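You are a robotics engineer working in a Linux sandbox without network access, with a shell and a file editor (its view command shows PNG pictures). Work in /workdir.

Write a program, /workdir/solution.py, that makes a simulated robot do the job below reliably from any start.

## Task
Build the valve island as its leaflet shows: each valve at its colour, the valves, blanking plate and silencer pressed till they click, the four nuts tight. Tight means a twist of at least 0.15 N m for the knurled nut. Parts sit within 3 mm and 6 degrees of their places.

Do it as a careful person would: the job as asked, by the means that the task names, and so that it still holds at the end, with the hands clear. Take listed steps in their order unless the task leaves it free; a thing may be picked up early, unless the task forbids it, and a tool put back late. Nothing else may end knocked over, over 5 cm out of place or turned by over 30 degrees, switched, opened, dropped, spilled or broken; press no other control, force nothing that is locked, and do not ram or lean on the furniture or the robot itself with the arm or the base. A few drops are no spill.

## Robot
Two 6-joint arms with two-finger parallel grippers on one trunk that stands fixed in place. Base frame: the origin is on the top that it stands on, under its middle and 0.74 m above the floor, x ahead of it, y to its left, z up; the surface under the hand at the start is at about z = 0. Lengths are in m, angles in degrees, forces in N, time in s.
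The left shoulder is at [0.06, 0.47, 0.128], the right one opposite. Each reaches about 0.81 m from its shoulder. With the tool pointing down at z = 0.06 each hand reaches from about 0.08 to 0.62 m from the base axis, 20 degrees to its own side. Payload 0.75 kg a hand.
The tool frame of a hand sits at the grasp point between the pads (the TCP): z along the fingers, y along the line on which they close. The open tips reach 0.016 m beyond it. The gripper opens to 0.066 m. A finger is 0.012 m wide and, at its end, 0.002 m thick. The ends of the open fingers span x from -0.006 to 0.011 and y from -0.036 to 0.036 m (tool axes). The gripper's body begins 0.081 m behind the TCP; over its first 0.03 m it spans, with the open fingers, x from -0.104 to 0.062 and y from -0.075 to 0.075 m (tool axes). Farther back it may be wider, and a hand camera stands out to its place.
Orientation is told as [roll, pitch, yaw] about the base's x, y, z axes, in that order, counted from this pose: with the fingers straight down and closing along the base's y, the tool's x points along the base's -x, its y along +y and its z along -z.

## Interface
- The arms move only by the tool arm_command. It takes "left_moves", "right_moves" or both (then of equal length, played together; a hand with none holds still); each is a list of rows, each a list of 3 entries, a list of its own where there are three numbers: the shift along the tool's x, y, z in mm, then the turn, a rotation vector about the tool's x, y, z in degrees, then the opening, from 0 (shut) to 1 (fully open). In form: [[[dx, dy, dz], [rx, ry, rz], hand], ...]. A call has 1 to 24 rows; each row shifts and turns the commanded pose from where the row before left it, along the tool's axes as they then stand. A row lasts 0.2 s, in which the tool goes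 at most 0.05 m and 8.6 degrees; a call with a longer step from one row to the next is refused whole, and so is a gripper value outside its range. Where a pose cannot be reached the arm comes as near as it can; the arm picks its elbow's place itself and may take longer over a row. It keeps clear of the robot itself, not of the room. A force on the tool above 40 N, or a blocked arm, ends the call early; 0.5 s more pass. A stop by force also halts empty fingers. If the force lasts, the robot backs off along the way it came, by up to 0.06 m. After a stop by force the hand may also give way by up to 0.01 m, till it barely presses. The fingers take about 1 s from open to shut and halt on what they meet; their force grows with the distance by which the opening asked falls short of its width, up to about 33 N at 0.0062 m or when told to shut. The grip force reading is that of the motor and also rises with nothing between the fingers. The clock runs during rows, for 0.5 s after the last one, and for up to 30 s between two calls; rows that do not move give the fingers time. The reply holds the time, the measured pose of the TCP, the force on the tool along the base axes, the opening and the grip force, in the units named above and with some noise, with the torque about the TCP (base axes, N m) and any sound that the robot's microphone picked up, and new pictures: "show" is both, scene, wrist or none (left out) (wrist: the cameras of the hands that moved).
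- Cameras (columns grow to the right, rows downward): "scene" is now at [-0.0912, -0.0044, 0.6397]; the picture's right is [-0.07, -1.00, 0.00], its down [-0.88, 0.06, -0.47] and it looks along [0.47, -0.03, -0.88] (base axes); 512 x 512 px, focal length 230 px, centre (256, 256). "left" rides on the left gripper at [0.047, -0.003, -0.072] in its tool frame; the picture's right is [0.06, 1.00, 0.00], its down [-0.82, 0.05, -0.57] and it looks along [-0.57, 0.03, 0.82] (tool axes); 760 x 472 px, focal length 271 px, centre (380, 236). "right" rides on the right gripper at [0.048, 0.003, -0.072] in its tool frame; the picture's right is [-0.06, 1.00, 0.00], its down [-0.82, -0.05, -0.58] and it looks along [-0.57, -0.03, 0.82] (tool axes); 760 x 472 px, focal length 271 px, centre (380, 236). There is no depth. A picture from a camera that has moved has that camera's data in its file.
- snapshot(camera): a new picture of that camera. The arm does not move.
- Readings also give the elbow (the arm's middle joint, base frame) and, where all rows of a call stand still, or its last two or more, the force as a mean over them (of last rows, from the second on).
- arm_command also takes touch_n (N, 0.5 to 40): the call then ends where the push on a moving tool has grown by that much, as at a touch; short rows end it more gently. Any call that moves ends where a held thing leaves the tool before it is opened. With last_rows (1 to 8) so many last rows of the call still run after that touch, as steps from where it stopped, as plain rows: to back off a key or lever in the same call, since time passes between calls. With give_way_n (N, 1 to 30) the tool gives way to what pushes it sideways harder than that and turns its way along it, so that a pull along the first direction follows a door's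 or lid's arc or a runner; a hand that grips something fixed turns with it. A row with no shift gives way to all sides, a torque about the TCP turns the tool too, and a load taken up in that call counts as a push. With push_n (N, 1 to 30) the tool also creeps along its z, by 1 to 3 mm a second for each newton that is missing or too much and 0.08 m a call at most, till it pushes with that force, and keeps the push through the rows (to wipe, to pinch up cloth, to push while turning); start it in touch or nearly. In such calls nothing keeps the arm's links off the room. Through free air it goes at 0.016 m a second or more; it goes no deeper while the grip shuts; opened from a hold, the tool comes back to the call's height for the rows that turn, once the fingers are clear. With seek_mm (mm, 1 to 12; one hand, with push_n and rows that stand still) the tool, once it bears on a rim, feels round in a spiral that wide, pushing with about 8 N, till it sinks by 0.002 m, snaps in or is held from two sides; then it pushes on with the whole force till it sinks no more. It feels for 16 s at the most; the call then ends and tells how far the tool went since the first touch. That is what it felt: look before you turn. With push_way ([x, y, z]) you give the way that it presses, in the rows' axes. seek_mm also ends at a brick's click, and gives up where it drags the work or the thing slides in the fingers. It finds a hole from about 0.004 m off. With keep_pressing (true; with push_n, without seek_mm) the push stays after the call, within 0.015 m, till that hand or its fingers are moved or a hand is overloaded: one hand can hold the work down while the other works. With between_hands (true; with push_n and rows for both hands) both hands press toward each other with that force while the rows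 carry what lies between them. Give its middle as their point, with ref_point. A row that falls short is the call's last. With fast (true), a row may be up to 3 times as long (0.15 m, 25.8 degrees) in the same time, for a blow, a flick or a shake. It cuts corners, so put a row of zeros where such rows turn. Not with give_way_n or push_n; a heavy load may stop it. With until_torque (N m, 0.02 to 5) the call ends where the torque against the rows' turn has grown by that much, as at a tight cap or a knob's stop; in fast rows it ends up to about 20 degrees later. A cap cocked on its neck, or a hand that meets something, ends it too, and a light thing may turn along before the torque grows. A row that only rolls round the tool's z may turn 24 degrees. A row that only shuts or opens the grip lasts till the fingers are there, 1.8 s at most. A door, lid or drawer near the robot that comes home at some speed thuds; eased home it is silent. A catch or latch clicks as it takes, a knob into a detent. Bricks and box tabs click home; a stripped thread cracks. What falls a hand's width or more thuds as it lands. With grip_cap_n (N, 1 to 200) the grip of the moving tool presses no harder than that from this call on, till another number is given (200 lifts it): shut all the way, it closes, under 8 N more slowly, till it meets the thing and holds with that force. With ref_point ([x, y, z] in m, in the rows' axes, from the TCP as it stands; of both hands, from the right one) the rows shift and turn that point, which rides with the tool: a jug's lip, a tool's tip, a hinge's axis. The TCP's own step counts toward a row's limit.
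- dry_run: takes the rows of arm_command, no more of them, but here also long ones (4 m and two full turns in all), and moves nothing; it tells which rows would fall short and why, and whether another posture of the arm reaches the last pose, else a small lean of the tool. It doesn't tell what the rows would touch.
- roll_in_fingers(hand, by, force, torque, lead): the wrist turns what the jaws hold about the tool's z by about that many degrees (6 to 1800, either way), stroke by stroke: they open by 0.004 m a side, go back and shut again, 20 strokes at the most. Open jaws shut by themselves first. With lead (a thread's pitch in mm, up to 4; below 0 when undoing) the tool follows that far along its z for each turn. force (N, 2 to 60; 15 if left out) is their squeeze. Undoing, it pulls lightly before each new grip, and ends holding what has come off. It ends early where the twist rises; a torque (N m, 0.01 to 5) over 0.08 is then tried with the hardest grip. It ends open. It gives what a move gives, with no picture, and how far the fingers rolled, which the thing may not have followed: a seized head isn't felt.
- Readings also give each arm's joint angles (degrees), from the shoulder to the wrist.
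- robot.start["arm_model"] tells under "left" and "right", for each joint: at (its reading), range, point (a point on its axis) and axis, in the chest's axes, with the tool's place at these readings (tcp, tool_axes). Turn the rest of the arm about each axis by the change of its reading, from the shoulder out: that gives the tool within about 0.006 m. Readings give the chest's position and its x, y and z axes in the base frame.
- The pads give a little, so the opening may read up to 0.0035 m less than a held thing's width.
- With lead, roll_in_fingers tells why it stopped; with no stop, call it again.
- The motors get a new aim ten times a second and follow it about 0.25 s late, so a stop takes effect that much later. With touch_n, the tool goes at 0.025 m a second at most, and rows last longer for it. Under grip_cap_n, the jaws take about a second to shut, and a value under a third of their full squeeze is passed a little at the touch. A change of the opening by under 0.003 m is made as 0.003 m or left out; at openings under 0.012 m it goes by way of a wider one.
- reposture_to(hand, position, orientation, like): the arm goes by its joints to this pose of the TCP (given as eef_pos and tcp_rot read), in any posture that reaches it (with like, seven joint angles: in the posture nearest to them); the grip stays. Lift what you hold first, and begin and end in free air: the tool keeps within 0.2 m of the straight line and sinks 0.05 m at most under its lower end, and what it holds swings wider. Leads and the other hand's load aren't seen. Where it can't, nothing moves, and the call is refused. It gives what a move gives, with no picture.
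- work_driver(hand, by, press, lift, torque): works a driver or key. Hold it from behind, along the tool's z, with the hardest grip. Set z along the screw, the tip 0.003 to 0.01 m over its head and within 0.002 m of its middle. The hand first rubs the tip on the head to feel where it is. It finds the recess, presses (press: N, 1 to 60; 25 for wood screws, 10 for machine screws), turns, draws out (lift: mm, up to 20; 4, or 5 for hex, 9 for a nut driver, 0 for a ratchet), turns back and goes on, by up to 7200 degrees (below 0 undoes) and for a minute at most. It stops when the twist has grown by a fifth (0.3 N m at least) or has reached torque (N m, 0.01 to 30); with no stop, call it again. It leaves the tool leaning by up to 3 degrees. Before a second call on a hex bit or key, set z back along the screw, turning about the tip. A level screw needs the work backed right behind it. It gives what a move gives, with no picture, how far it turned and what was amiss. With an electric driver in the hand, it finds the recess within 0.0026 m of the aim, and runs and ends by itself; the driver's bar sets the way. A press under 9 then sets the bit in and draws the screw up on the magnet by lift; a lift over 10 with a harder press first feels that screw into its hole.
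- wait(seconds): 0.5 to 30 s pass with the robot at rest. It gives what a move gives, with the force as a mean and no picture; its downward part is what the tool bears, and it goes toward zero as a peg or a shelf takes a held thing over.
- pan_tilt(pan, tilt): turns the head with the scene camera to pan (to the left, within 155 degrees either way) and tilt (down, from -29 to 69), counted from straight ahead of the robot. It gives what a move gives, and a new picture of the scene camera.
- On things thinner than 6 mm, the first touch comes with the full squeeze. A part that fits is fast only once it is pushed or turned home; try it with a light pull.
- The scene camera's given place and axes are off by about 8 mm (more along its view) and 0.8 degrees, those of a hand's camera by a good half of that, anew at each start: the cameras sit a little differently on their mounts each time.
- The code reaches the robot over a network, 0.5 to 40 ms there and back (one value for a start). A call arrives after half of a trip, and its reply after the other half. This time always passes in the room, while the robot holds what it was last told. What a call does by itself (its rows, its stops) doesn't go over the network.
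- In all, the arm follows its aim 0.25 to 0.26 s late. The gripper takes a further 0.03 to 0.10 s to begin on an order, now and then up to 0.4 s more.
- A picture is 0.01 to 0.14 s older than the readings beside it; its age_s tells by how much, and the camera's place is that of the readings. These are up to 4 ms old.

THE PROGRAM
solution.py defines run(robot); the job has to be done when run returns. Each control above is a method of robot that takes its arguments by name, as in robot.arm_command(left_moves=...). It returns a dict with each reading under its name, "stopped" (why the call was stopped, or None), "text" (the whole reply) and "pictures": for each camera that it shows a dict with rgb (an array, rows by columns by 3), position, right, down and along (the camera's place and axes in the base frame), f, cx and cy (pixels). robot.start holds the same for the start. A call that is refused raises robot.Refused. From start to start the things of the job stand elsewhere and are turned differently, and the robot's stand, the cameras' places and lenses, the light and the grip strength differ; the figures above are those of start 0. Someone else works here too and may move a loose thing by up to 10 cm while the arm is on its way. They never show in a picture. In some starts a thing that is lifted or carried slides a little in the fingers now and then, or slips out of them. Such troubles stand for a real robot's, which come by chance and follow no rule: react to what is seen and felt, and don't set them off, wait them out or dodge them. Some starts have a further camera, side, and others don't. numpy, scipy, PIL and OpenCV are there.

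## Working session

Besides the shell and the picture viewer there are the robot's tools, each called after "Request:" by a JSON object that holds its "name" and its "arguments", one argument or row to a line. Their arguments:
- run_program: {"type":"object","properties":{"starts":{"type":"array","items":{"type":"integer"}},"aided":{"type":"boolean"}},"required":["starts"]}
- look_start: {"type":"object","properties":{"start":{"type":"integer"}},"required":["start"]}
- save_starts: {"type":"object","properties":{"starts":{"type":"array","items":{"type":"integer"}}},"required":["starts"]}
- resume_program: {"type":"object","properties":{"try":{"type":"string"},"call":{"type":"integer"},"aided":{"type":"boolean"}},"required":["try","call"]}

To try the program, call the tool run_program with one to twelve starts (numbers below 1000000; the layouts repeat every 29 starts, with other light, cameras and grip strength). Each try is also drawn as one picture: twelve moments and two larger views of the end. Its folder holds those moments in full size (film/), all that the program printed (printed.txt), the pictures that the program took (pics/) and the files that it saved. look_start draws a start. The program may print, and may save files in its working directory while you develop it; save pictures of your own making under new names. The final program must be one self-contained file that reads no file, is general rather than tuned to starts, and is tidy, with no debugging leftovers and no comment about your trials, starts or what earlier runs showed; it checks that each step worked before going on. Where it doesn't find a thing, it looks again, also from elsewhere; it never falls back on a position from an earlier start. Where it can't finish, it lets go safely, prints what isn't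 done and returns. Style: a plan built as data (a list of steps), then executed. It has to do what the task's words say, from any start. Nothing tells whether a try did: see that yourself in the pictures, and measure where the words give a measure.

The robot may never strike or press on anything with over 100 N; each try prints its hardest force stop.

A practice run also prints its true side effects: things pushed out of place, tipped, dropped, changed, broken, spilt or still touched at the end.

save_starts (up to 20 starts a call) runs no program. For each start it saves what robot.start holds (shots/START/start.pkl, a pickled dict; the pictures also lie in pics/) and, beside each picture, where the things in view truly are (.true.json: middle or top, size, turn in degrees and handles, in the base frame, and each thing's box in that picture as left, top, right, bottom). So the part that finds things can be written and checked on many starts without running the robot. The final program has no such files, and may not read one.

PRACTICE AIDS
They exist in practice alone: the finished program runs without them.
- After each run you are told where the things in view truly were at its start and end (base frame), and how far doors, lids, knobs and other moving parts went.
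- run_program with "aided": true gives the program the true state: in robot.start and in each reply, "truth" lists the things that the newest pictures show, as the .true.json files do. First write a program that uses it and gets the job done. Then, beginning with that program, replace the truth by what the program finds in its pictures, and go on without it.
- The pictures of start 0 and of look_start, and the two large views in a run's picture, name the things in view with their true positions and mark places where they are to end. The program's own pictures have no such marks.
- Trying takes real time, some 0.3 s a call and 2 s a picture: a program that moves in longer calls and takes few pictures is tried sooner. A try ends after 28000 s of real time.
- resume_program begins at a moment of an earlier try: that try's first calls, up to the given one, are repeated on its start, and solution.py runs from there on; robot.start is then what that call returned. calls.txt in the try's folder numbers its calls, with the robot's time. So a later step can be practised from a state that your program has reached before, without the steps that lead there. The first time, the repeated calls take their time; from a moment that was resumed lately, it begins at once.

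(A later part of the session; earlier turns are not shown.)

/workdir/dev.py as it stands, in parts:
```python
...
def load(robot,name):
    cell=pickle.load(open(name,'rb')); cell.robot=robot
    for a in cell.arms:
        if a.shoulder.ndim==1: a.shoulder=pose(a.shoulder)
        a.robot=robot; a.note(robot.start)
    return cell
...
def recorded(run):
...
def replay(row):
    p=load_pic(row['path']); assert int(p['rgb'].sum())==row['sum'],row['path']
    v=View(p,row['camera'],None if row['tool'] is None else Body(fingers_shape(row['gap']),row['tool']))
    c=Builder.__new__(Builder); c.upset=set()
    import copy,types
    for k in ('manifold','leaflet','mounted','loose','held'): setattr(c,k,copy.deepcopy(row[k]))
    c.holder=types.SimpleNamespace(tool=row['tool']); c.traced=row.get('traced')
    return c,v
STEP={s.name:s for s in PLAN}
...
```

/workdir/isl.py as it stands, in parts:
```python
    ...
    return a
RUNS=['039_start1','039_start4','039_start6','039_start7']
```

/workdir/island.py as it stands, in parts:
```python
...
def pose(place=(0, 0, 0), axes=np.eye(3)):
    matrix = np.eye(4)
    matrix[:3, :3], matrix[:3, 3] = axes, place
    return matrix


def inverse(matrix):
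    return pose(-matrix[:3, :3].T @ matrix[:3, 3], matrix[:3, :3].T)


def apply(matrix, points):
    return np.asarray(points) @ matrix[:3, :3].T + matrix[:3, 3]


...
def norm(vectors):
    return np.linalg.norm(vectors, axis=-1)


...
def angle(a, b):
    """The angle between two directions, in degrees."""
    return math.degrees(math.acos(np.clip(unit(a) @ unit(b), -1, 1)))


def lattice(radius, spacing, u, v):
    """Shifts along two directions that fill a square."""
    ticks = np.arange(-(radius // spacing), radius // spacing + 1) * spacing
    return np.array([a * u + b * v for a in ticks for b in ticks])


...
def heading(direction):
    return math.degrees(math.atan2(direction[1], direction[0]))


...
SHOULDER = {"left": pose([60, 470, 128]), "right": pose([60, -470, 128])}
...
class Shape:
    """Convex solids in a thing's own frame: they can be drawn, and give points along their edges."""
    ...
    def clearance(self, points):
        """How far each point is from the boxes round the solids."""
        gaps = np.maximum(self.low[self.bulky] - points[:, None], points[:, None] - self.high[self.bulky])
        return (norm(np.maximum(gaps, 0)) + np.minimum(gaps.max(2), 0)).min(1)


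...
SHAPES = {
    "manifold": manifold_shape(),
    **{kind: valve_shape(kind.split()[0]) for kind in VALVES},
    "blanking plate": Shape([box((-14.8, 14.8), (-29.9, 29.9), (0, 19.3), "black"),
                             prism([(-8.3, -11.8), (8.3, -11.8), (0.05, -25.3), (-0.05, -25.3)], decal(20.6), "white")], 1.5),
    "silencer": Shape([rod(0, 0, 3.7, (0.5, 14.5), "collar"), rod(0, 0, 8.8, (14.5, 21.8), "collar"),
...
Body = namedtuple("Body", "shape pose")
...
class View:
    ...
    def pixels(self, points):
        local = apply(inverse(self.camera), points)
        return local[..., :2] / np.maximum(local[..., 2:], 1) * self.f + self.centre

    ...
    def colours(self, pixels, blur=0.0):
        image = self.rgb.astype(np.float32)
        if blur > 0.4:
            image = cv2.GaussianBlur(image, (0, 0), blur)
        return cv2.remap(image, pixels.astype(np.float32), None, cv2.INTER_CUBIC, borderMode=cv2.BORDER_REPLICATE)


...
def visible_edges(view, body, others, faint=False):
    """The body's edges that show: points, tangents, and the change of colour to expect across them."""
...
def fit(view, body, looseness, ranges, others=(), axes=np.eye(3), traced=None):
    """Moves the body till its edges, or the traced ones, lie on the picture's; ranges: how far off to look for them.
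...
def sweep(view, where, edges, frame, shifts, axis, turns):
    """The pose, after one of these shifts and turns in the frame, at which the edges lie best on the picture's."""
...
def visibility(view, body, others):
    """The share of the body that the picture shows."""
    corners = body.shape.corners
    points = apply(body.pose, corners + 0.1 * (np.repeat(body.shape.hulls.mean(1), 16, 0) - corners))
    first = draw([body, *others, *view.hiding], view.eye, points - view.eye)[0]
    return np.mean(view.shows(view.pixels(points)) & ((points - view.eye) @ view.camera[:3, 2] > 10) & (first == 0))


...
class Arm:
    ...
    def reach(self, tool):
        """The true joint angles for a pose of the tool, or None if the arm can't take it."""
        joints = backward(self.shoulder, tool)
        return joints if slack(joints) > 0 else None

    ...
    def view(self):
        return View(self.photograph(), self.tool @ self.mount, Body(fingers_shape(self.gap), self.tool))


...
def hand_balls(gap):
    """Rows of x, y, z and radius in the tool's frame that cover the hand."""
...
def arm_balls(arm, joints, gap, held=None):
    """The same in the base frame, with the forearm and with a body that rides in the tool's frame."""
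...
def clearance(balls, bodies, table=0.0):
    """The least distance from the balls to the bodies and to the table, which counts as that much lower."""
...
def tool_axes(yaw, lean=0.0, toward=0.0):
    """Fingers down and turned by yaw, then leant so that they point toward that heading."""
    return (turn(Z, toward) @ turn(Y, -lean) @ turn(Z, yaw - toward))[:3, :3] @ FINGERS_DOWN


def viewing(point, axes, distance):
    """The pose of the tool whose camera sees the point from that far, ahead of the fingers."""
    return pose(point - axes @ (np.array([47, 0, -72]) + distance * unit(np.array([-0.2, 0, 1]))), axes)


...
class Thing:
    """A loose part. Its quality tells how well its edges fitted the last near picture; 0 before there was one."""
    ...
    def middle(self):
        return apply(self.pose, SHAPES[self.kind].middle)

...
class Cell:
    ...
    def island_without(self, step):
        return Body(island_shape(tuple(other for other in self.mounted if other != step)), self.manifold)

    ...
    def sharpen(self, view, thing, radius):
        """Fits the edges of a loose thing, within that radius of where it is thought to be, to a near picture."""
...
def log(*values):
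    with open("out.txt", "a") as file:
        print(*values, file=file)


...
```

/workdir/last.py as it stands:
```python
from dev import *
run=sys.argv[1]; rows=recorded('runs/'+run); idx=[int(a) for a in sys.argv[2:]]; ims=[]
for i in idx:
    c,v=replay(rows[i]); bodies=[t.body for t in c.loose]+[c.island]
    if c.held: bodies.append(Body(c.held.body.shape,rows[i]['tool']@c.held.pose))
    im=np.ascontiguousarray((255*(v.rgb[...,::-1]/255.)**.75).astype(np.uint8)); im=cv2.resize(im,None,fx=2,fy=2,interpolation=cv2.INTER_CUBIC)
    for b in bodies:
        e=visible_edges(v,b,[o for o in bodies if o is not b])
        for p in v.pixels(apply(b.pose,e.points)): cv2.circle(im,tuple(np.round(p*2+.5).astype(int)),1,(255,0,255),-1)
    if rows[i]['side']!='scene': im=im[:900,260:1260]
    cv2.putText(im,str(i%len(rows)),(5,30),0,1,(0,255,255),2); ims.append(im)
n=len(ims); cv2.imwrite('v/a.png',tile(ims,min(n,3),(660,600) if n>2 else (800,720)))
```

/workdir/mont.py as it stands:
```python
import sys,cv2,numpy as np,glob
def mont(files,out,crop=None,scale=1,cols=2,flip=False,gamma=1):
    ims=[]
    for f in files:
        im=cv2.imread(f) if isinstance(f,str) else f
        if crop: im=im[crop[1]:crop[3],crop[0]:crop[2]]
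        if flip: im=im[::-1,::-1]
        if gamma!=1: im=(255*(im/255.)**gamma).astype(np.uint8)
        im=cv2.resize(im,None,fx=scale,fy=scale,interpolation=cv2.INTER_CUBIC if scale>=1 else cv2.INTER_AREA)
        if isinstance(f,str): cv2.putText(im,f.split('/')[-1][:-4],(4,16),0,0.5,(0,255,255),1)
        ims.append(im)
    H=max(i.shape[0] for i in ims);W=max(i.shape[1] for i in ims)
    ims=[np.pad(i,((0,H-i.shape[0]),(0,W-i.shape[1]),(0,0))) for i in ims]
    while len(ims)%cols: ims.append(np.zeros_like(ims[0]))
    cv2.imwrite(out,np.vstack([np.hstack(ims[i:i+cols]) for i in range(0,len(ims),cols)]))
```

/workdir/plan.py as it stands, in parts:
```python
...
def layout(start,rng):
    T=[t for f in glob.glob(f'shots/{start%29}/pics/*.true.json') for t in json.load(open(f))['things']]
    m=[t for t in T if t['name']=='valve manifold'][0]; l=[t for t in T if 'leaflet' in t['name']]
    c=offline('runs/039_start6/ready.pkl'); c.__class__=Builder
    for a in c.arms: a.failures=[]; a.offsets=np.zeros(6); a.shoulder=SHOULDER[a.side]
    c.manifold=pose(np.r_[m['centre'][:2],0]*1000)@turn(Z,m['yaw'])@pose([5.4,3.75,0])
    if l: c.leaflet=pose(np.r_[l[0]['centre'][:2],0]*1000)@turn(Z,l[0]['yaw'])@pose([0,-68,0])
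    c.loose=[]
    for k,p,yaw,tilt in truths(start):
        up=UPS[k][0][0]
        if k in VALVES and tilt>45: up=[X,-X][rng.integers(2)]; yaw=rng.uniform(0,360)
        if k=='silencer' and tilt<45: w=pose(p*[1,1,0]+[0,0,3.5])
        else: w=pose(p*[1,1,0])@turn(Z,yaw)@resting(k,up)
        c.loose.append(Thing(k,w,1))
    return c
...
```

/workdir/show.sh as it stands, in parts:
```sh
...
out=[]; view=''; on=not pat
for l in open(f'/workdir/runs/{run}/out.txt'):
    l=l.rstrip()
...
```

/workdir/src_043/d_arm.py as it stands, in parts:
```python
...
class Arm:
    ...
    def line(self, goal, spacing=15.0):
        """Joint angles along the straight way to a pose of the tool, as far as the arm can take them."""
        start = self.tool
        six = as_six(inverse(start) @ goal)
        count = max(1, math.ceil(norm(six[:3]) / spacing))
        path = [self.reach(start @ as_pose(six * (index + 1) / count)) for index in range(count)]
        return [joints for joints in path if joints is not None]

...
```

View /workdir/v/b.png

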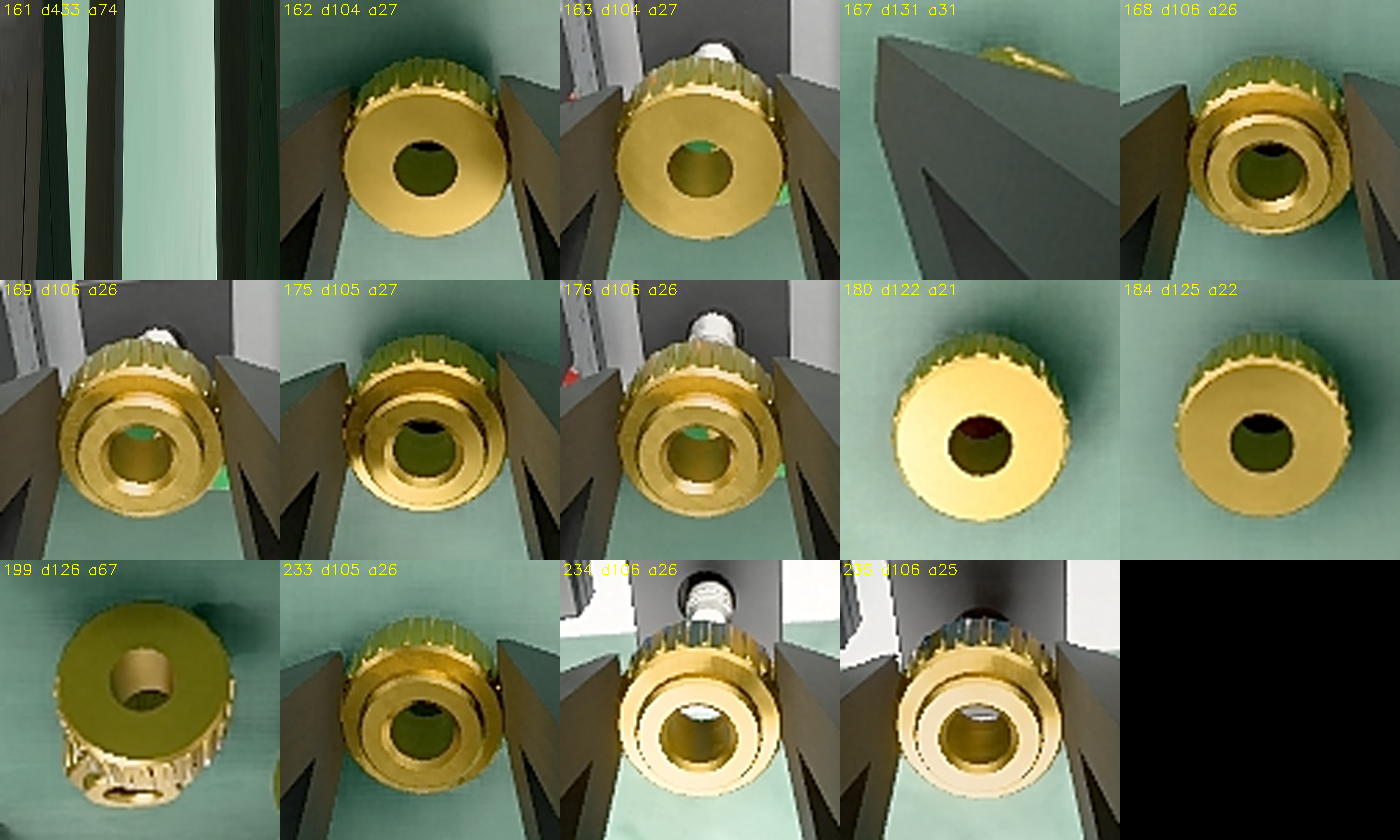

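```bash
cd /workdir && cat > t57.py <<'E'
from dev import *
def rough(view,where):
    top=where@pose(Z*(14 if (view.eye-where[:3,3])@where[:3,2]>0 else 0))
    radii=np.arange(5.7,9.5,0.4)
    pts=np.array([[(r*math.cos(a),r*math.sin(a),0) for r in radii] for a in np.radians(range(0,360,15))])
    b=view.colours(view.pixels(apply(top,pts)),0.5).sum(2)+30
    b=np.log(b); t=(radii-radii.mean()); res=b-b.mean(1,keepdims=True)-np.outer(b@t/(t@t),t)
    return np.percentile(res.std(1),60), np.percentile((b-b.mean(1,keepdims=True)).std(1),60)
for run in ('039_start1','039_start4','039_start6','044_start8'):
    rows=recorded('runs/'+run); out=[]
    for i,r in enumerate(rows[:-1]):
        if r['side']=='scene': continue
        nuts=[t for t in rows[i+1]['loose'] if t.kind=='nut' and t.quality]
        if not nuts: continue
        c,v=replay(r)
        for t in nuts:
            d=norm(t.middle-v.eye)
            if d<270 and angle(v.eye-t.middle,Z)<50 and abs(t.pose[2,2])>.9 and visibility(v,t.body,[])>.9:
                t=Thing('nut',t.pose); c.loose=[]; c.sharpen(v,t,4)
                if t.quality>.5: out.append('%d:(%d,%d)d%d a%d q%.2f %.3f %.3f'%(i,*t.middle[:2],d,angle(v.eye-t.middle,Z),t.quality,*rough(v,t.pose)))
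    print(run); print(' | '.join(out[:45]))
E
python t57.py
cat > t58.py <<'E'
from dev import *
import re
RIM=Shape(SHAPES['nut'].solids[:2],1.0)
for run in ('044_start3','044_start8'):
    rows=recorded('runs/'+run); L=open('runs/'+run+'/out.txt').read().split('\n'); turns=0
    for l in L:
        if l.startswith('STEP'): name=l[5:]; turns=0; print(); print(name,end=': ') if 'nut' in name else 0
        if l.startswith('#view'): i=int(l.split()[1])
        if l.startswith('   stroke'): turns=float(l.split()[1])
        if l.startswith('   nut'):
            c,v=replay(rows[i]); step=STEP[name]; h=max(7.5-1.25*turns,0); seat=c.manifold@pose(step.seat)
            where=seat@pose(Z*h); oth=[c.island_without(step)]
            e=visible_edges(v,Body(RIM,where),oth); w=sweep(v,where,e,where,lattice(4,.7,X,Y),Z,[0])
            a=fit(v,Body(RIM,w),[1.5,1.5,.3,.1,.1,.1],(4,3,2),oth); b=fit(v,Body(RIM,a.pose),[4,4,6,.1,.1,.1],(6,4,3,2),oth)
            print('%.1f q%.2f %s %s|'%(h,a.quality,(a.pose-where)[:2,3].round(1),round((b.pose-where)[2,3],1)),end=' ')
E
python t58.py | grep nut
```

```text
039_start1
34:(320,148)d172 a28 q0.89 0.005 0.006 | 35:(320,148)d153 a33 q0.79 0.006 0.009 | 36:(320,148)d132 a35 q0.79 0.005 0.005 | 133:(172,135)d202 a10 q0.94 0.005 0.009 | 134:(172,135)d163 a15 q0.95 0.003 0.006 | 138:(169,75)d168 a17 q0.94 0.006 0.008 | 144:(320,149)d204 a9 q0.97 0.007 0.009 | 145:(320,149)d164 a16 q0.95 0.003 0.005 | 149:(296,48)d170 a17 q0.93 0.005 0.009 | 155:(429,119)d204 a11 q0.98 0.007 0.010 | 156:(430,119)d163 a16 q0.93 0.003 0.006 | 160:(343,25)d166 a16 q0.91 0.003 0.008 | 165:(69,-295)d205 a10 q0.85 0.087 0.126 | 166:(69,-294)d166 a16 q0.89 0.105 0.165 | 172:(294,-203)d206 a11 q0.89 0.071 0.110 | 173:(295,-202)d165 a16 q0.80 0.130 0.157 | 178:(447,412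)d203 a12 q0.95 0.007 0.010 | 179:(447,413)d163 a15 q0.88 0.003 0.007 | 183:(295,49)d170 a17 q0.96 0.005 0.008 | 202:(68,-271)d166 a15 q0.89 0.006 0.007 | 202:(84,-304)d173 a22 q0.82 0.139 0.168 | 207:(69,-225)d206 a11 q0.96 0.002 0.006 | 207:(85,-303)d215 a19 q0.85 0.194 0.227 | 208:(69,-225)d166 a16 q0.95 0.007 0.009 | 208:(84,-302)d201 a37 q0.73 0.144 0.165 | 213:(274,-149)d206 a12 q0.93 0.005 0.007 | 214:(85,-305)d207 a11 q0.86 0.172 0.189 | 215:(84,-305)d167 a16 q0.87 0.103 0.123 | 221:(274,-149)d206 a11 q0.99 0.006 0.010 | 222:(274,-149)d167 a16 q0.95 0.003 0.009 | 230:(68,-284)d207 a11 q0.86 0.092 0.129 | 231:(69,-284)d167 a16 q0.88 0.130 0.142 | 237:(77,-193)d207 a10 q0.90 0.103 0.120 | 238:(78,-193)d167 a16 q0.91 0.109 0.129 | 244:(68,-222)d206 a11 q0.93 0.088 0.144 | 245:(68,-222)d166 a16 q0.86 0.107 0.166 | 250:(68,-203)d207 a11 q0.76 0.147 0.171 | 251:(67,-202)d167 a16 q0.84 0.114 0.155 | 256:(79,-200)d207 a10 q0.84 0.115 0.147 | 257:(79,-200)d166 a16 q0.82 0.102 0.149 | 262:(68,-202)d208 a17 q0.91 0.099 0.158 | 263:(68,-201)d165 a16 q0.87 0.122 0.156
039_start4
22:(237,181)d212 a28 q0.90 0.004 0.006 | 23:(238,181)d201 a39 q0.83 0.004 0.005 | 61:(237,181)d223 a34 q0.88 0.006 0.007 | 65:(236,180)d184 a49 q0.81 0.004 0.005 | 125:(248,125)d192 a11 q0.95 0.006 0.009 | 126:(237,180)d175 a35 q0.75 0.006 0.009 | 126:(248,125)d150 a18 q0.86 0.008 0.011 | 127:(237,180)d142 a45 q0.78 0.004 0.005 | 130:(237,182)d230 a44 q0.83 0.012 0.014 | 130:(193,76)d172 a16 q0.87 0.007 0.009 | 137:(237,181)d151 a17 q0.87 0.006 0.009 | 141:(195,76)d168 a16 q0.90 0.007 0.010 | 146:(219,-149)d204 a11 q0.96 0.005 0.008 | 147:(220,-149)d162 a17 q0.95 0.005 0.011 | 152:(218,-150)d203 a12 q0.96 0.004 0.007 | 153:(219,-150)d162 a16 q0.87 0.007 0.010 | 159:(375,214)d190 a12 q0.97 0.007 0.008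 | 160:(376,214)d149 a18 q0.89 0.005 0.007 | 164:(196,76)d172 a15 q0.94 0.002 0.006 | 170:(218,-153)d200 a11 q0.99 0.006 0.009 | 171:(219,-154)d163 a17 q0.94 0.004 0.010 | 176:(220,-149)d202 a11 q0.96 0.004 0.007 | 177:(220,-149)d163 a17 q0.94 0.004 0.010 | 181:(483,386)d192 a12 q0.96 0.008 0.012 | 182:(484,387)d149 a17 q0.86 0.005 0.007 | 186:(195,76)d167 a16 q0.92 0.002 0.005 | 191:(217,-152)d243 a12 q0.93 0.008 0.010 | 192:(218,-152)d163 a17 q0.92 0.004 0.011 | 196:(240,-258)d205 a11 q0.99 0.006 0.009 | 197:(241,-259)d163 a17 q0.96 0.003 0.010 | 202:(220,-150)d246 a11 q0.96 0.008 0.009 | 203:(220,-150)d163 a17 q0.92 0.004 0.009 | 208:(191,-76)d204 a11 q0.94 0.006 0.008 | 209:(192,-76)d161 a17 q0.91 0.005 0.008 | 215:(192,-77)d203 a11 q0.95 0.005 0.010 | 216:(193,-77)d160 a17 q0.89 0.005 0.009 | 221:(194,-76)d246 a12 q0.86 0.009 0.010 | 222:(195,-76)d163 a17 q0.94 0.005 0.010 | 227:(191,-75)d243 a12 q0.96 0.008 0.011 | 228:(191,-75)d164 a17 q0.94 0.004 0.010 | 233:(193,-75)d202 a23 q0.84 0.005 0.008 | 234:(194,-75)d163 a17 q0.94 0.004 0.008
039_start6
22:(234,291)d206 a21 q0.98 0.002 0.006 | 23:(234,292)d199 a36 q0.97 0.002 0.003 | 156:(423,517)d195 a12 q0.96 0.008 0.013 | 157:(423,516)d223 a31 q0.88 0.006 0.009 | 157:(454,412)d194 a11 q0.95 0.007 0.010 | 158:(234,292)d197 a10 q0.94 0.007 0.009 | 159:(454,412)d155 a16 q0.92 0.007 0.016 | 165:(424,517)d154 a16 q0.88 0.005 0.015 | 171:(234,291)d156 a16 q0.92 0.004 0.015 | 177:(514,211)d194 a7 q0.94 0.006 0.008 | 178:(514,211)d157 a2 q1.00 0.004 0.012 | 182:(443,251)d155 a16 q0.96 0.002 0.006 | 195:(267,49)d195 a12 q0.99 0.006 0.011 | 196:(268,49)d153 a16 q0.95 0.004 0.013 | 210:(265,47)d194 a11 q0.98 0.003 0.005 | 211:(265,48)d153 a16 q0.92 0.006 0.019 | 227:(268,48)d193 a10 q0.98 0.007 0.010 | 228:(268,48)d155 a16 q0.93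 0.004 0.013 | 241:(274,49)d239 a11 q0.99 0.007 0.008 | 242:(274,49)d155 a16 q0.96 0.003 0.011 | 254:(270,31)d193 a11 q0.96 0.004 0.008 | 255:(270,31)d154 a17 q0.93 0.002 0.014
044_start8
26:(407,143)d209 a21 q0.97 0.009 0.011 | 34:(408,144)d225 a31 q0.94 0.009 0.011 | 34:(380,215)d197 a13 q0.96 0.010 0.012 | 34:(445,283)d219 a29 q0.89 0.009 0.010 | 59:(380,214)d269 a44 q0.83 0.011 0.012 | 69:(407,144)d162 a26 q0.87 0.007 0.009 | 73:(409,144)d210 a35 q0.85 0.005 0.007 | 74:(409,144)d170 a44 q0.75 0.005 0.006 | 121:(381,215)d157 a17 q0.87 0.006 0.013 | 121:(408,145)d190 a38 q0.93 0.011 0.017 | 136:(408,145)d157 a2 q0.94 0.012 0.017 | 154:(516,269)d196 a6 q0.90 0.011 0.014 | 154:(446,283)d212 a23 q0.88 0.007 0.010 | 155:(516,269)d172 a30 q0.82 0.007 0.009 | 155:(446,282)d155 a17 q0.89 0.011 0.015 | 156:(516,269)d139 a39 q0.62 0.010 0.015 | 159:(394,0)d153 a16 q0.87 0.007 0.011 | 179:(516,269)d158 a17 q0.90 0.008 0.012 | 183:(437,250)d215 a26 q0.97 0.009 0.016 | 184:(436,251)d158 a17 q0.90 0.011 0.016 | 188:(393,0)d152 a16 q0.93 0.008 0.012
red nut: 7.5 q0.97 [-0.1  1. ] -1.2| 6.4 q1.00 [-0.3  0.9] -1.0| 5.4 q1.00 [-0.2  0.9] -1.2| 4.3 q0.97 [0.1 1.2] -1.3| 3.2 q0.66 [0.7 0.9] 0.2| 2.1 q0.97 [0.  0.8] -1.2| 1.1 q0.65 [0.8 1. ] -2.0| 0.0 q1.00 [-0.3  0.7] -0.9| 0.0 q0.45 [1. 2.] -0.4| 
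green nut: 7.5 q0.97 [-0.1  0.5] -1.3| 6.4 q1.00 [-0.1  0.6] -1.0| 5.3 q1.00 [-0.2  0.5] -0.9| 4.3 q1.00 [0.1 0.7] -1.2| 3.2 q1.00 [-0.1  0.3] -1.1| 2.1 q1.00 [-0.1  0.6] -1.0| 1.1 q0.97 [0.  0.9] -1.3| 0.0 q1.00 [0.1 0.6] -1.0| 0.0 q0.55 [0.9 0.8] 0.1| 0.0 q1.00 [-0.   0.3] -1.2| 0.0 q0.57 [1.1 0.8] 0.7| 
yellow nut: 7.5 q0.97 [0.2 0.4] -1.3| 6.4 q0.97 [0.4 0.4] -1.5| 5.3 q0.91 [0.2 0.5] -1.4| 4.3 q0.97 [0.1 0.3] -1.3| 3.2 q1.00 [0.2 0.4] -1.2| 2.1 q0.97 [0.3 0.5] -1.3| 1.1 q0.97 [0.3 0.3] -1.4| 0.0 q1.00 [0.3 0.5] -1.1| 0.0 q0.43 [1.2 1.4] 0.4| 
blue nut: 7.5 q0.98 [-0. -0.] -1.3| 6.4 q0.97 [0.2 0.1] -1.3| 5.3 q0.97 [ 0.2 -0.1] -1.1| 4.3 q1.00 [ 0.4 -0.2] -1.2| 3.2 q1.00 [ 0.1 -0. ] -1.1| 2.1 q0.97 [ 0.  -0.2] -1.2| 1.1 q1.00 [ 0.2 -0. ] -1.2| 0.0 q1.00 [-0.  -0.1] -1.1| 0.0 q0.52 [ 0.6 -0.5] -0.8| 0.0 q0.97 [0.1 0.2] -1.5| 0.0 q0.52 [ 1.4 -0.3] -0.7| 
red nut: 7.5 q0.70 [ 0.  -0.1] -1.9| 6.4 q0.58 [-0.1 -0.1] -0.7| 5.3 q0.58 [ 1.  -0.7] -2.1| 4.3 q0.64 [0. 0.] -1.5| 3.2 q0.48 [ 1.1 -0.9] -1.3| 2.1 q0.68 [-0. -0.] -1.5| 1.1 q0.48 [ 0.6 -0.5] -1.5| 0.0 q0.57 [ 0.6 -0.6] -1.5| 0.0 q0.68 [0.1 0.1] 0.7| 
green nut: 7.5 q0.70 [-0.  -0.2] -0.1| 6.4 q0.72 [0.2 0. ] -2.9| 5.3 q0.68 [-0.2 -0.2] -0.6| 4.3 q0.57 [-0.1 -0.2] -0.5| 3.2 q0.55 [ 0.1 -0.1] -0.0| 2.1 q0.61 [ 0.4 -0.3] -1.8| 1.1 q0.68 [-0.2 -0.1] -0.4| 0.0 q0.67 [ 0.2 -0. ] -1.1| 0.0 q0.60 [-0.   0.1] 0.9| 
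yellow nut: 7.5 q0.67 [ 0.  -0.3] -0.7| 6.4 q0.69 [-0.2 -0.1] -0.3| 5.3 q0.65 [-0.1  0.1] -0.6| 4.3 q0.64 [-0.1 -0.2] -0.2| 3.2 q0.61 [ 0.2 -0.4] -0.8| 2.1 q0.58 [-0.2 -0.7] -1.6| 1.1 q0.50 [ 0.  -0.2] -2.3| 0.0 q0.50 [ 0.5 -0.4] 1.8| 0.0 q0.48 [ 0.  -1.4] 1.4| 0.0 q0.60 [0.1 0.2] -1.7| 0.0 q0.35 [-0.2 -0.2] -1.0| 0.0 q0.57 [-0.   0.3] -0.6| 0.0 q0.52 [-0.  -0.1] -1.6| 0.0 q0.68 [-0.3  0.6] -0.3| 
blue nut: 7.5 q0.68 [-0.1  0. ] -0.1| 6.4 q0.67 [-0.3 -0. ] 0.3| 5.4 q0.62 [-0.1 -0.2] 0.2| 4.3 q0.58 [-0.1 -0.1] 0.3| 3.2 q0.59 [ 0.1 -0.7] 2.0| 2.1 q0.70 [-0.  -0.1] -0.1| 1.1 q0.68 [-0.2  0. ] 0.5| 0.0 q0.59 [-0.2  0.2] 0.2| 0.0 q0.63 [-0.3  0.4] 0.9| 
```

```bash
cd /workdir && cat > t58.py <<'E'
from dev import *
import re
for run in ('044_start3','044_start8'):
    rows=recorded('runs/'+run); L=open('runs/'+run+'/out.txt').read().split('\n'); turns=0
    for l in L:
        if l.startswith('STEP'): name=l[5:]; turns=0; print(); print(name,end=': ') if 'nut' in name else 0
        if l.startswith('#view'): i=int(l.split()[1])
        if l.startswith('   stroke'): turns=float(l.split()[1])
        if l.startswith('   nut'):
            c,v=replay(rows[i]); step=STEP[name]; h=max(7.5-1.25*turns,0); seat=c.manifold@pose(step.seat)
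            where=seat@pose(Z*h); oth=[c.island_without(step)]; S=SHAPES['nut']
            e=visible_edges(v,Body(S,where),oth,faint=True); e=e._replace(change=0*e.change); w=sweep(v,where,e,where,lattice(4,.5,X,Y),Z,[0])
            a=fit(v,Body(S,w),[1.5,1.5,.05,.1,.1,.1],(3,2),oth,traced=e); b=fit(v,Body(S,a.pose),[4,4,6,.1,.1,.1],(4,3,2),oth,traced=e)
            print('%.1f q%.2f %s %s|'%(h,a.quality,(a.pose-where)[:2,3].round(1),round((b.pose-where)[2,3],1)),end=' ')
print(len(e.points))
E
python t58.py | grep nut
```

```text
red nut: 7.5 q0.61 [0.3 1. ] -1.2| 6.4 q0.71 [-0.2  0.8] -0.8| 5.4 q0.68 [0.1 0.8] -1.1| 4.3 q0.66 [0.2 1.1] -1.1| 3.2 q0.62 [0.1 0.7] -1.1| 2.1 q0.64 [0.1 0.7] -1.1| 1.1 q0.64 [0.1 0.8] -1.1| 0.0 q0.66 [-0.1  0.7] -0.8| 0.0 q0.63 [0.1 0.9] -0.8| 
green nut: 7.5 q0.66 [0.3 0.4] -1.3| 6.4 q0.70 [0.2 0.5] -1.0| 5.3 q0.71 [-0.   0.5] -0.8| 4.3 q0.68 [0.2 0.6] -1.1| 3.2 q0.64 [0.1 0.2] -0.9| 2.1 q0.66 [0.  0.4] -1.0| 1.1 q0.66 [0.3 0.9] -1.2| 0.0 q0.68 [0.3 0.6] -1.0| 0.0 q0.53 [0.2 0.6] -1.1| 0.0 q0.71 [0.1 0.3] -1.1| 0.0 q0.43 [0.6 0.7] 2.2| 
yellow nut: 7.5 q0.70 [0.4 0.3] -1.2| 6.4 q0.72 [0.5 0.3] -1.2| 5.3 q0.71 [0.5 0.4] -1.3| 4.3 q0.68 [0.3 0.2] -1.1| 3.2 q0.65 [0.4 0.3] -1.1| 2.1 q0.64 [0.4 0.3] -1.1| 1.1 q0.56 [0.7 0.2] -1.3| 0.0 q0.71 [0.4 0.4] -1.0| 0.0 q0.39 [0.6 1.2] -0.8| 
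blue nut: 7.5 q0.72 [ 0.2 -0.1] -1.2| 6.4 q0.74 [0.4 0. ] -1.1| 5.3 q0.74 [ 0.4 -0.2] -1.0| 4.3 q0.71 [ 0.5 -0.2] -1.0| 3.2 q0.67 [ 0.2 -0.1] -1.0| 2.1 q0.66 [ 0.2 -0.2] -1.0| 1.1 q0.67 [0.3 0.1] -1.0| 0.0 q0.71 [ 0.1 -0.1] -1.0| 0.0 q0.61 [0.2 0.3] -0.9| 0.0 q0.68 [0.2 0.1] -1.3| 0.0 q0.65 [0.2 0.3] -0.7| 
red nut: 7.5 q0.51 [-0.1 -0.1] 0.5| 6.4 q0.54 [-0.3 -0.2] 1.0| 5.3 q0.55 [ 0.  -0.4] 1.9| 4.3 q0.48 [-0.  -0.1] 1.1| 3.2 q0.46 [-0.  -0.4] 0.9| 2.1 q0.48 [-0.1 -0.1] 1.6| 1.1 q0.43 [-0.  -0.1] 2.5| 0.0 q0.44 [ 0.1 -0.2] 2.4| 0.0 q0.46 [-0.2 -0.2] 1.6| 
green nut: 7.5 q0.52 [-0.2 -0.3] 0.8| 6.4 q0.53 [0.1 0. ] 1.2| 5.3 q0.51 [-0.3 -0.3] 2.2| 4.3 q0.48 [-0.2 -0.3] 1.8| 3.2 q0.47 [ 0.1 -0.2] 2.3| 2.1 q0.47 [ 0.3 -0.1] 1.9| 1.1 q0.50 [-0.3 -0.1] 2.1| 0.0 q0.46 [0.1 0. ] 2.1| 0.0 q0.43 [-0.2 -0.2] 2.1| 
yellow nut: 7.5 q0.58 [-0.  -0.3] 0.6| 6.4 q0.57 [-0.3 -0.3] 2.1| 5.3 q0.53 [-0.2 -0.1] 1.8| 4.3 q0.43 [-0.2 -0.3] 2.1| 3.2 q0.51 [ 0.1 -0.4] 1.5| 2.1 q0.53 [-0.1  0. ] 2.0| 1.1 q0.46 [-0.1 -0.2] 2.2| 0.0 q0.38 [-0.1 -0.5] 2.1| 0.0 q0.47 [-0.1 -0.5] 2.1| 0.0 q0.48 [ 0.1 -0.2] 1.8| 0.0 q0.57 [-0.7 -0.5] -1.3| 0.0 q0.36 [-0.1 -1.1] 1.4| 0.0 q0.65 [-0.7 -0.5] -1.4| 0.0 q0.48 [-0.4 -0.2] 1.6| 
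blue nut: 7.5 q0.55 [-0.2 -0.1] 1.4| 6.4 q0.53 [-0.3 -0.1] 2.1| 5.4 q0.54 [-0.2 -0.3] 2.1| 4.3 q0.53 [-0.2 -0.1] 2.0| 3.2 q0.55 [-0.2 -0.2] 1.5| 2.1 q0.55 [-0.1 -0.3] 1.7| 1.1 q0.52 [-0.2  0. ] 1.8| 0.0 q0.52 [-0.2 -0. ] 1.9| 0.0 q0.51 [-0.3 -0.1] 1.6| 85
```

```bash
cd /workdir && cat > t56.py <<'E'
from dev import *
D=pickle.load(open('runs/040_start7/dry.pkl','rb'))
D=[d for d in D if 'at its end' not in d[3] and 'REFUSED' not in d[3]]
y=np.array(['body' in d[3] for d in D]); print(len(D),y.sum())
sh=SHOULDER['right']
# points on a grid in tool frame; distance to base axis
T=np.array([d[1] for d in D]); Q=np.array([d[0] for d in D])
def best(f):
    o=np.argsort(f); e=np.cumsum(~y[o])+ (y.sum()-np.cumsum(y[o])); k=e.argmin(); return e[k],f[o][k], (f<=f[y].max()).sum()-y.sum()
res=[]
for x in range(-110,70,15):
  for yy in (0,30,60):
    for z in range(-200,20,15):
        pts=[apply(t,[[x,yy,z],[x,-yy,z]]) for t in T]; P=np.array(pts)-sh[:3,3]
        for name,f in (('axis',norm(P[...,:2]).min(1)),('shoulder',norm(P).min(1)),('low',norm(P-[0,0,-90]).min(1))):
            res.append((*best(f),name,x,yy,z))
res.sort(); print(*res[:8],sep='\n')
print(np.degrees(Q[y]).round()[:25]); print([ (apply(inverse(sh),t[:3,3]).round(),round(angle(-t[:3,2],Z))) for t in T[y]][:25])
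print([d[3][45:170] for d in D if 'body' in d[3]][:5])
E
python t56.py
```

```text
787 67
(np.int64(38), np.float64(147.081709329288), np.int64(439), 'low', -5, 30, -35)
(np.int64(38), np.float64(164.09997369049754), np.int64(460), 'low', -5, 30, -65)
(np.int64(39), np.float64(153.8506655255428), np.int64(453), 'low', -5, 30, -50)
(np.int64(40), np.float64(134.04043053857254), np.int64(507), 'low', 10, 30, -5)
(np.int64(40), np.float64(140.5052595871554), np.int64(417), 'low', 10, 30, -20)
(np.int64(40), np.float64(147.87703525270547), np.int64(415), 'low', 10, 30, -35)
(np.int64(40), np.float64(157.92426971587062), np.int64(429), 'low', 10, 30, -50)
(np.int64(42), np.float64(126.74368241108552), np.int64(358), 'low', -5, 60, -35)
[[ 108.    2.  147.  -28.   67.  121.]
 [ -24.  -16.  151.    1.   49.   74.]
 [ -37.  -13.  147.   30.   80. -147.]
 [ -11.   -5.  138.  -11.   91.   43.]
 [ -50.   -9.  143.   17.   76.   -5.]
 [  80.  -14.  148.   12.   73.  -44.]
 [  54.    7.  133.    1.   87.  -52.]
 [  73.  -18.  156.   32.   38.  105.]
 [  14.  -12.  149.   20.   67.  -13.]
 [  29.   -6.  150.   46.   67.   94.]
 [  84.  -22.  149.   -4.   65.  -32.]
 [  97.  -26.  167.   80.   28.   51.]
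 [  82.  -20.  157.  -20.   43.  -65.]
 [  -3.  -34.  148.   -4.   73.  -84.]
 [  63.   -1.  147.   30.   77.   32.]
 [   3.  -24.  146.    2.   73.   71.]
 [  87.  -38.  150.   -7.   71.  157.]
 [ 153.  -37.  150.   -3.   66.   15.]
 [  10.  -16.  145.   -3.   68.  -73.]
 [  66.  -18.  151.   -8.   54.   92.]
 [ -20.  -15.  163.   56.   52.  -53.]
 [  31.  -18.  149.   -7.   56.  141.]
 [ -11.  -29.  149.   -4.   74.  154.]
 [ -48.  -13.  139.    3.   83.  -58.]
 [  18.  -30.  149.  -21.   72.   97.]]
[(array([  43.,  147., -109.]), 41), (array([ 159.,  -67., -107.]), 4), (array([147.,  11., -51.]), 43), (array([109., -59., -43.]), 45), (array([129., -68., -70.]), 33), (array([-20., 120., -77.]), 29), (array([ 78., 114., -76.]), 48), (array([  -8.,  200., -106.]), 21), (array([107.,  93., -87.]), 29), (array([ 63., 188., -76.]), 47), (array([ 26., 141., -75.]), 12), (array([-118.,  200.,  -82.]), 43), (array([  68.,  157., -112.]), 13), (array([127., -22., -39.]), 9), (array([-36., 141., -81.]), 48), (array([137.,  13., -52.]), 15), (array([ 29., 128., -37.]), 7), (array([-130.,   76.,  -38.]), 3), (array([150.,  16., -75.]), 17), (array([  83.,  135., -100.]), 10), (array([ 164.,   80., -100.]), 41), (array([154.,  69., -90.]), 9), (array([110., -34., -53.]), 15), (array([100., -93., -46.]), 29), (array([148., -23., -40.]), 22)]
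["e arm would meet the robot's body; short by 0.039 m and 0.0 degrees; no clear posture reaches the last pose from here; it doe", "e arm would meet the robot's body; short by 0.032 m and 0.0 degrees; no clear posture reaches the last pose from here; it doe", "e arm would meet the robot's body; short by 0.018 m and 0.0 degrees; no clear posture reaches the last pose from here; it doe", "e arm would meet the robot's body; short by 0.029 m and 0.0 degrees; no clear posture reaches the last pose from here; it doe", "e arm would meet the robot's body; short by 0.046 m and 0.0 degrees; no clear posture reaches the last pose from here; it doe"]
```

```bash
cd /workdir && cat > t59.py <<'E'
from dev import *
from scipy.optimize import differential_evolution
D=pickle.load(open('runs/040_start7/dry.pkl','rb'))
D=[d for d in D if 'at its end' not in d[3] and 'REFUSED' not in d[3]]
y=np.array(['body' in d[3] for d in D]); sh=SHOULDER['right']
T=np.array([d[1] for d in D]); hb=hand_balls(66); hb=hb[(hb[:,3]>0)|(np.arange(len(hb))%4==0)]
P=np.array([apply(t,hb[:,:3]) for t in T])-sh[:3,3]*[1,1,0]; R=hb[:,3]
im=np.full((700,700,3),255,np.uint8)
for t,b in sorted(zip(T,y),key=lambda x:x[1]):
    f=lambda p:(int(350-(p[1]+470)*1.2),int(420-(p[0]-60)*1.2))
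    cv2.line(im,f(t[:3,3]),f(apply(t,[0,0,-30])),(0,0,255) if b else (190,190,190),1); cv2.circle(im,f(t[:3,3]),2+int(t[2,3]<50)*2,(0,0,255) if b else (150,150,150),-1)
cv2.circle(im,f([60,-470]),90,0,1); cv2.imwrite('v/b.png',im)
def dist(v):
    lo=np.array([-200,v[0],-50]); hi=np.array([v[1],v[2],v[3]])
    d1=norm(np.maximum(np.maximum(lo-P,P-hi),0))-R
    d2=norm(np.stack([np.maximum(norm(P[...,:2])-v[4],0),np.maximum(P[...,2]-v[5],0)],-1))-R
    return np.minimum(d1,d2).min(1)-v[6]
def loss(v):
    d=dist(v); return np.logaddexp(0,np.where(y,d,-d)/4).sum()
r=differential_evolution(loss,[(-160,-30),(30,180),(30,160),(10,160),(30,130),(60,260),(0,50)],maxiter=40,popsize=8,seed=0,tol=1e-3)
d=dist(r.x); print(r.x,r.fun,((d<0)!=y).sum(),np.sort(d[y])[-12:],np.sort(d[~y])[:12])
E
time python t59.py
```

```text
[-84.52  73.54  59.23  83.36 103.81  74.7   10.42] 63.19721616835786 25 [ 1.75  2.08  2.09  2.14  2.89  3.36  3.84  4.09  4.27  4.83 11.02 23.16] [-8.23 -6.51 -5.08 -3.33 -2.55 -2.4  -2.27 -1.43  0.42  0.58  1.02  1.39]
real	0m11.352s
user	0m8.665s
sys	0m2.628s
```

View /workdir/v/b.png

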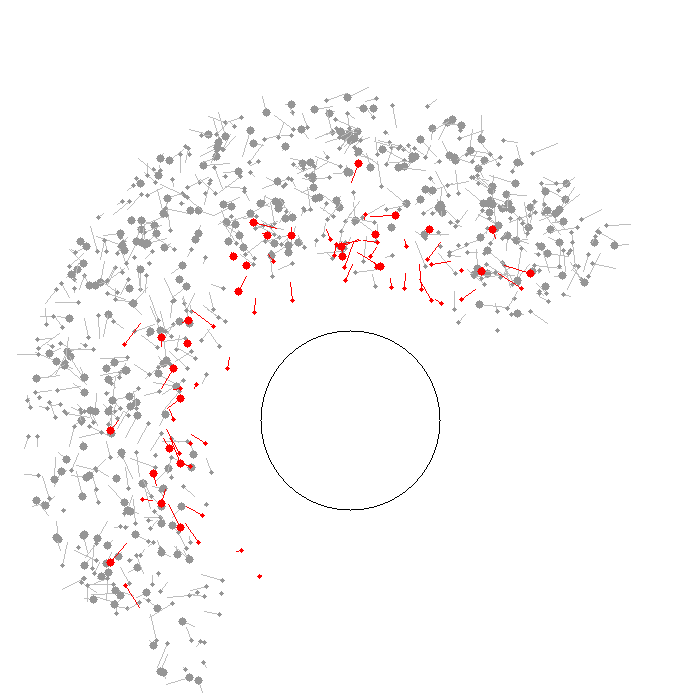

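```bash
cd /workdir && cat runs/044_start21/out.txt | head -20; head -12 runs/044_start21/calls.txt | cut -c1-150; python - <<'E'
from dev import *
import types
for s in range(29):
    st=pickle.load(open(f'shots/{s}/start.pkl','rb')) if os.path.exists(f'shots/{s}/start.pkl') else None
    print(s,st is not None,end='; ')
E
sed -n 1,200p plan.py
```

```text
#view 0 scene
TROUBLE getting ready the left camera saw too little of the manifold
#view 1 scene
TROUBLE getting ready the left camera saw too little of the manifold
#view 2 scene
TROUBLE getting ready the left camera saw too little of the manifold
#view 3 scene
TROUBLE getting ready the left camera saw too little of the manifold
#view 4 scene
TROUBLE getting ready the left camera saw too little of the manifold
1 0.8 s reposture_to
2 1.5 s reposture_to
3 4.2 s arm_command
4 9.2 s arm_command
5 9.2 s snapshot
6 11.4 s reposture_to
7 12.1 s reposture_to
8 13.2 s arm_command
9 14.3 s arm_command
10 15.5 s arm_command
11 16.6 s arm_command
12 16.6 s snapshot
0 True; 1 True; 2 True; 3 True; 4 True; 5 True; 6 True; 7 True; 8 True; 9 True; 10 True; 11 True; 12 True; 13 True; 14 True; 15 True; 16 True; 17 True; 18 True; 19 True; 20 True; 21 True; 22 True; 23 True; 24 True; 25 True; 26 True; 27 True; 28 True; from dev import *
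from mkset import truths
import types,copy
def layout(start,rng):
    T=[t for f in glob.glob(f'shots/{start%29}/pics/*.true.json') for t in json.load(open(f))['things']]
    m=[t for t in T if t['name']=='valve manifold'][0]; l=[t for t in T if 'leaflet' in t['name']]
    c=offline('runs/039_start6/ready.pkl'); c.__class__=Builder
    for a in c.arms: a.failures=[]; a.offsets=np.zeros(6); a.shoulder=SHOULDER[a.side]
    c.manifold=pose(np.r_[m['centre'][:2],0]*1000)@turn(Z,m['yaw'])@pose([5.4,3.75,0])
    if l: c.leaflet=pose(np.r_[l[0]['centre'][:2],0]*1000)@turn(Z,l[0]['yaw'])@pose([0,-68,0])
    c.loose=[]
    for k,p,yaw,tilt in truths(start):
        up=UPS[k][0][0]
        if k in VALVES and tilt>45: up=[X,-X][rng.integers(2)]; yaw=rng.uniform(0,360)
        if k=='silencer' and tilt<45: w=pose(p*[1,1,0]+[0,0,3.5])
        else: w=pose(p*[1,1,0])@turn(Z,yaw)@resting(k,up)
        c.loose.append(Thing(k,w,1))
    return c
def simulate(c):
    out=[]
    for step in PLAN:
        s=[]
        for i in range(6):
            try: thing,way=c.next_move(step)
            except Trouble as t: s.append('!!'+str(t)); break
            lean=lambda w: round(angle(-(w@way.grip.pose)[:3,2],Z))
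            s.append(f"{way.arm.side[0]}{way.grip.width}/{lean(way.start)}"+(f">{lean(way.stop)}" if way.stop is not None else f"({way.cost:.0f})"))
            if way.stop is None: c.loose.remove(thing); break
            thing.pose=way.stop
        else: s.append('!!loop')
        c.mounted.append(step); out.append(step.name.split()[-1][0]+':'+','.join(s))
    return out
if __name__=='__main__':
    for s in range(int(sys.argv[1]),29,2):
        t=time.time(); c=layout(s,np.random.default_rng(s)); n=len(c.loose)
        print(s,n,c.manifold[:2,3].round(),' '.join(simulate(c)),round(time.time()-t),flush=True)
```

```bash
cd /workdir && cat > t60.py <<'E'
from plan import *
for s in range(29):
    c=layout(s,np.random.default_rng(s)); c.loose=[]; out=[]
    for arm in c.arms:
        random, bodies, postures = np.random.default_rng(1), c.bodies(), []; reach=0
        for _ in range(1500):
            point = apply(c.manifold, [random.uniform(-110, 110), 0, TOP])
            axes = tool_axes(random.uniform(0, 360), random.uniform(0, 35), random.uniform(0, 360))
            tool = viewing(point, axes, random.uniform(205, 260))
            joints = arm.reach(tool); reach+=joints is not None
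            if joints is not None and tool[2, 3] > 140 and clearance(arm_balls(arm, joints, FULL_GAP), bodies) > 55: postures.append(joints)
        out.append((reach,len(postures),np.degrees(np.ptp(postures,axis=0)).round() if postures else None))
    print(s,c.manifold[:2,3].round(),round(heading(c.manifold[:3,0])),out)
E
python t60.py | sed 's/array//g'; python last.py 044_start21 0
```

```text
0 [224. -31.] -172 [(802, 608, ([ 48.,  55.,  90.,  68.,  80., 339.])), (1089, 845, ([ 62.,  72., 106.,  72.,  89., 340.]))]
1 [ 179. -211.] 113 [(141, 75, ([ 21.,  40.,  71.,  41.,  43., 333.])), (1424, 1227, ([118.,  86.,  94.,  73.,  78., 340.]))]
2 [283. -80.] 63 [(456, 434, ([ 45.,  57.,  89.,  70.,  76., 335.])), (1113, 1093, ([ 64.,  83., 116.,  74.,  84., 339.]))]
3 [ 233. -108.] -169 [(351, 255, ([ 36.,  43.,  72.,  65.,  62., 330.])), (1318, 1173, ([ 84.,  84., 112.,  74.,  86., 339.]))]
4 [ 313. -102.] 97 [(364, 355, ([ 41.,  55.,  90.,  68.,  79., 339.])), (1162, 1153, ([ 66.,  88., 114.,  74.,  85., 339.]))]
5 [298. -21.] -137 [(663, 625, ([ 53.,  56.,  89.,  71.,  80., 339.])), (883, 840, ([ 52.,  77., 107.,  74.,  84., 339.]))]
6 [377.  23.] -96 [(682, 642, ([ 55.,  63.,  95.,  72.,  86., 339.])), (492, 479, ([ 45.,  64.,  94.,  69.,  80., 338.]))]
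7 [ 304. -123.] -86 [(264, 257, ([ 41.,  53.,  84.,  66.,  73., 339.])), (1233, 1225, ([ 69.,  92., 117.,  74.,  85., 339.]))]
8 [ 336. -136.] -63 [(178, 176, ([ 38.,  51.,  79.,  67.,  67., 333.])), (1234, 1226, ([ 73.,  82., 110.,  73.,  86., 339.]))]
9 [ 334. -112.] 93 [(277, 277, ([ 43.,  54.,  85.,  69.,  72., 338.])), (1136, 1132, ([ 69.,  85., 114.,  74.,  86., 340.]))]
10 [309. -49.] -87 [(543, 534, ([ 48.,  64.,  96.,  72.,  85., 340.])), (967, 961, ([ 58.,  80., 110.,  74.,  86., 339.]))]
11 [ 224. -108.] 89 [(471, 382, ([ 35.,  55.,  92.,  62.,  78., 338.])), (1288, 1178, ([ 77.,  92., 115.,  73.,  87., 339.]))]
12 [ 313. -117.] -88 [(266, 263, ([ 43.,  56.,  84.,  68.,  73., 338.])), (1194, 1189, ([ 69.,  86., 115.,  74.,  85., 340.]))]
13 [345. -99.] -89 [(266, 266, ([ 44.,  55.,  84.,  69.,  74., 335.])), (1078, 1077, ([ 64.,  80., 112.,  73.,  86., 340.]))]
14 [ 226. -124.] -54 [(369, 265, ([ 28.,  56.,  89.,  54.,  75., 338.])), (1355, 1233, ([ 79.,  86., 110.,  75.,  88., 340.]))]
15 [242.  92.] 177 [(1233, 1099, ([ 78.,  81., 113.,  74.,  91., 339.])), (370, 278, ([ 37.,  46.,  78.,  67.,  67., 338.]))]
16 [149. -95.] -90 [(583, 307, ([ 29.,  66.,  97.,  42.,  80., 332.])), (1320, 957, ([ 84.,  96., 112.,  74.,  90., 338.]))]
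17 [293.  13.] -87 [(865, 847, ([ 55.,  79., 107.,  74.,  91., 340.])), (747, 731, ([ 50.,  73., 103.,  72.,  84., 340.]))]
18 [246.  74.] 39 [(1214, 1092, ([ 67.,  74., 108.,  74.,  90., 339.])), (537, 437, ([ 34.,  59.,  91.,  64.,  83., 340.]))]
19 [326. -97.] -90 [(326, 323, ([ 43.,  55.,  86.,  69.,  75., 336.])), (1109, 1103, ([ 65.,  87., 113.,  74.,  84., 339.]))]
20 [284. 113.] -12 [(1257, 1193, ([ 78.,  88., 116.,  76.,  89., 339.])), (249, 226, ([ 37.,  40.,  68.,  67.,  55., 339.]))]
21 [389. -59.] -73 [(338, 338, ([ 45.,  58.,  88.,  70.,  80., 339.])), (790, 783, ([ 57.,  67.,  96.,  72.,  81., 339.]))]
22 [218.  11.] -90 [(1012, 863, ([ 57.,  83., 111.,  72.,  89., 340.])), (869, 736, ([ 48.,  75., 107.,  70.,  89., 340.]))]
23 [206. -97.] -103 [(503, 398, ([ 38.,  63.,  94.,  59.,  80., 334.])), (1291, 1158, ([ 82.,  94., 118.,  74.,  89., 339.]))]
24 [219.  91.] -136 [(1267, 1084, ([ 72.,  77., 107.,  76.,  89., 339.])), (511, 356, ([ 31.,  56.,  92.,  58.,  81., 338.]))]
25 [241.   0.] 170 [(921, 733, ([ 54.,  67., 103.,  71.,  88., 339.])), (941, 757, ([ 44.,  61.,  96.,  70.,  82., 338.]))]
26 [ 171. -130.] -108 [(385, 258, ([ 32.,  53.,  88.,  48.,  75., 335.])), (1360, 1155, ([ 97.,  93., 115.,  75.,  88., 339.]))]
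27 [276. -87.] 166 [(430, 360, ([ 40.,  52.,  85.,  67.,  73., 336.])), (1209, 1115, ([ 67.,  74., 105.,  74.,  87., 340.]))]
28 [323.  16.] -2 [(834, 809, ([ 54.,  68.,  97.,  71.,  85., 339.])), (617, 595, ([ 48.,  58.,  89.,  71.,  78., 339.]))]
```

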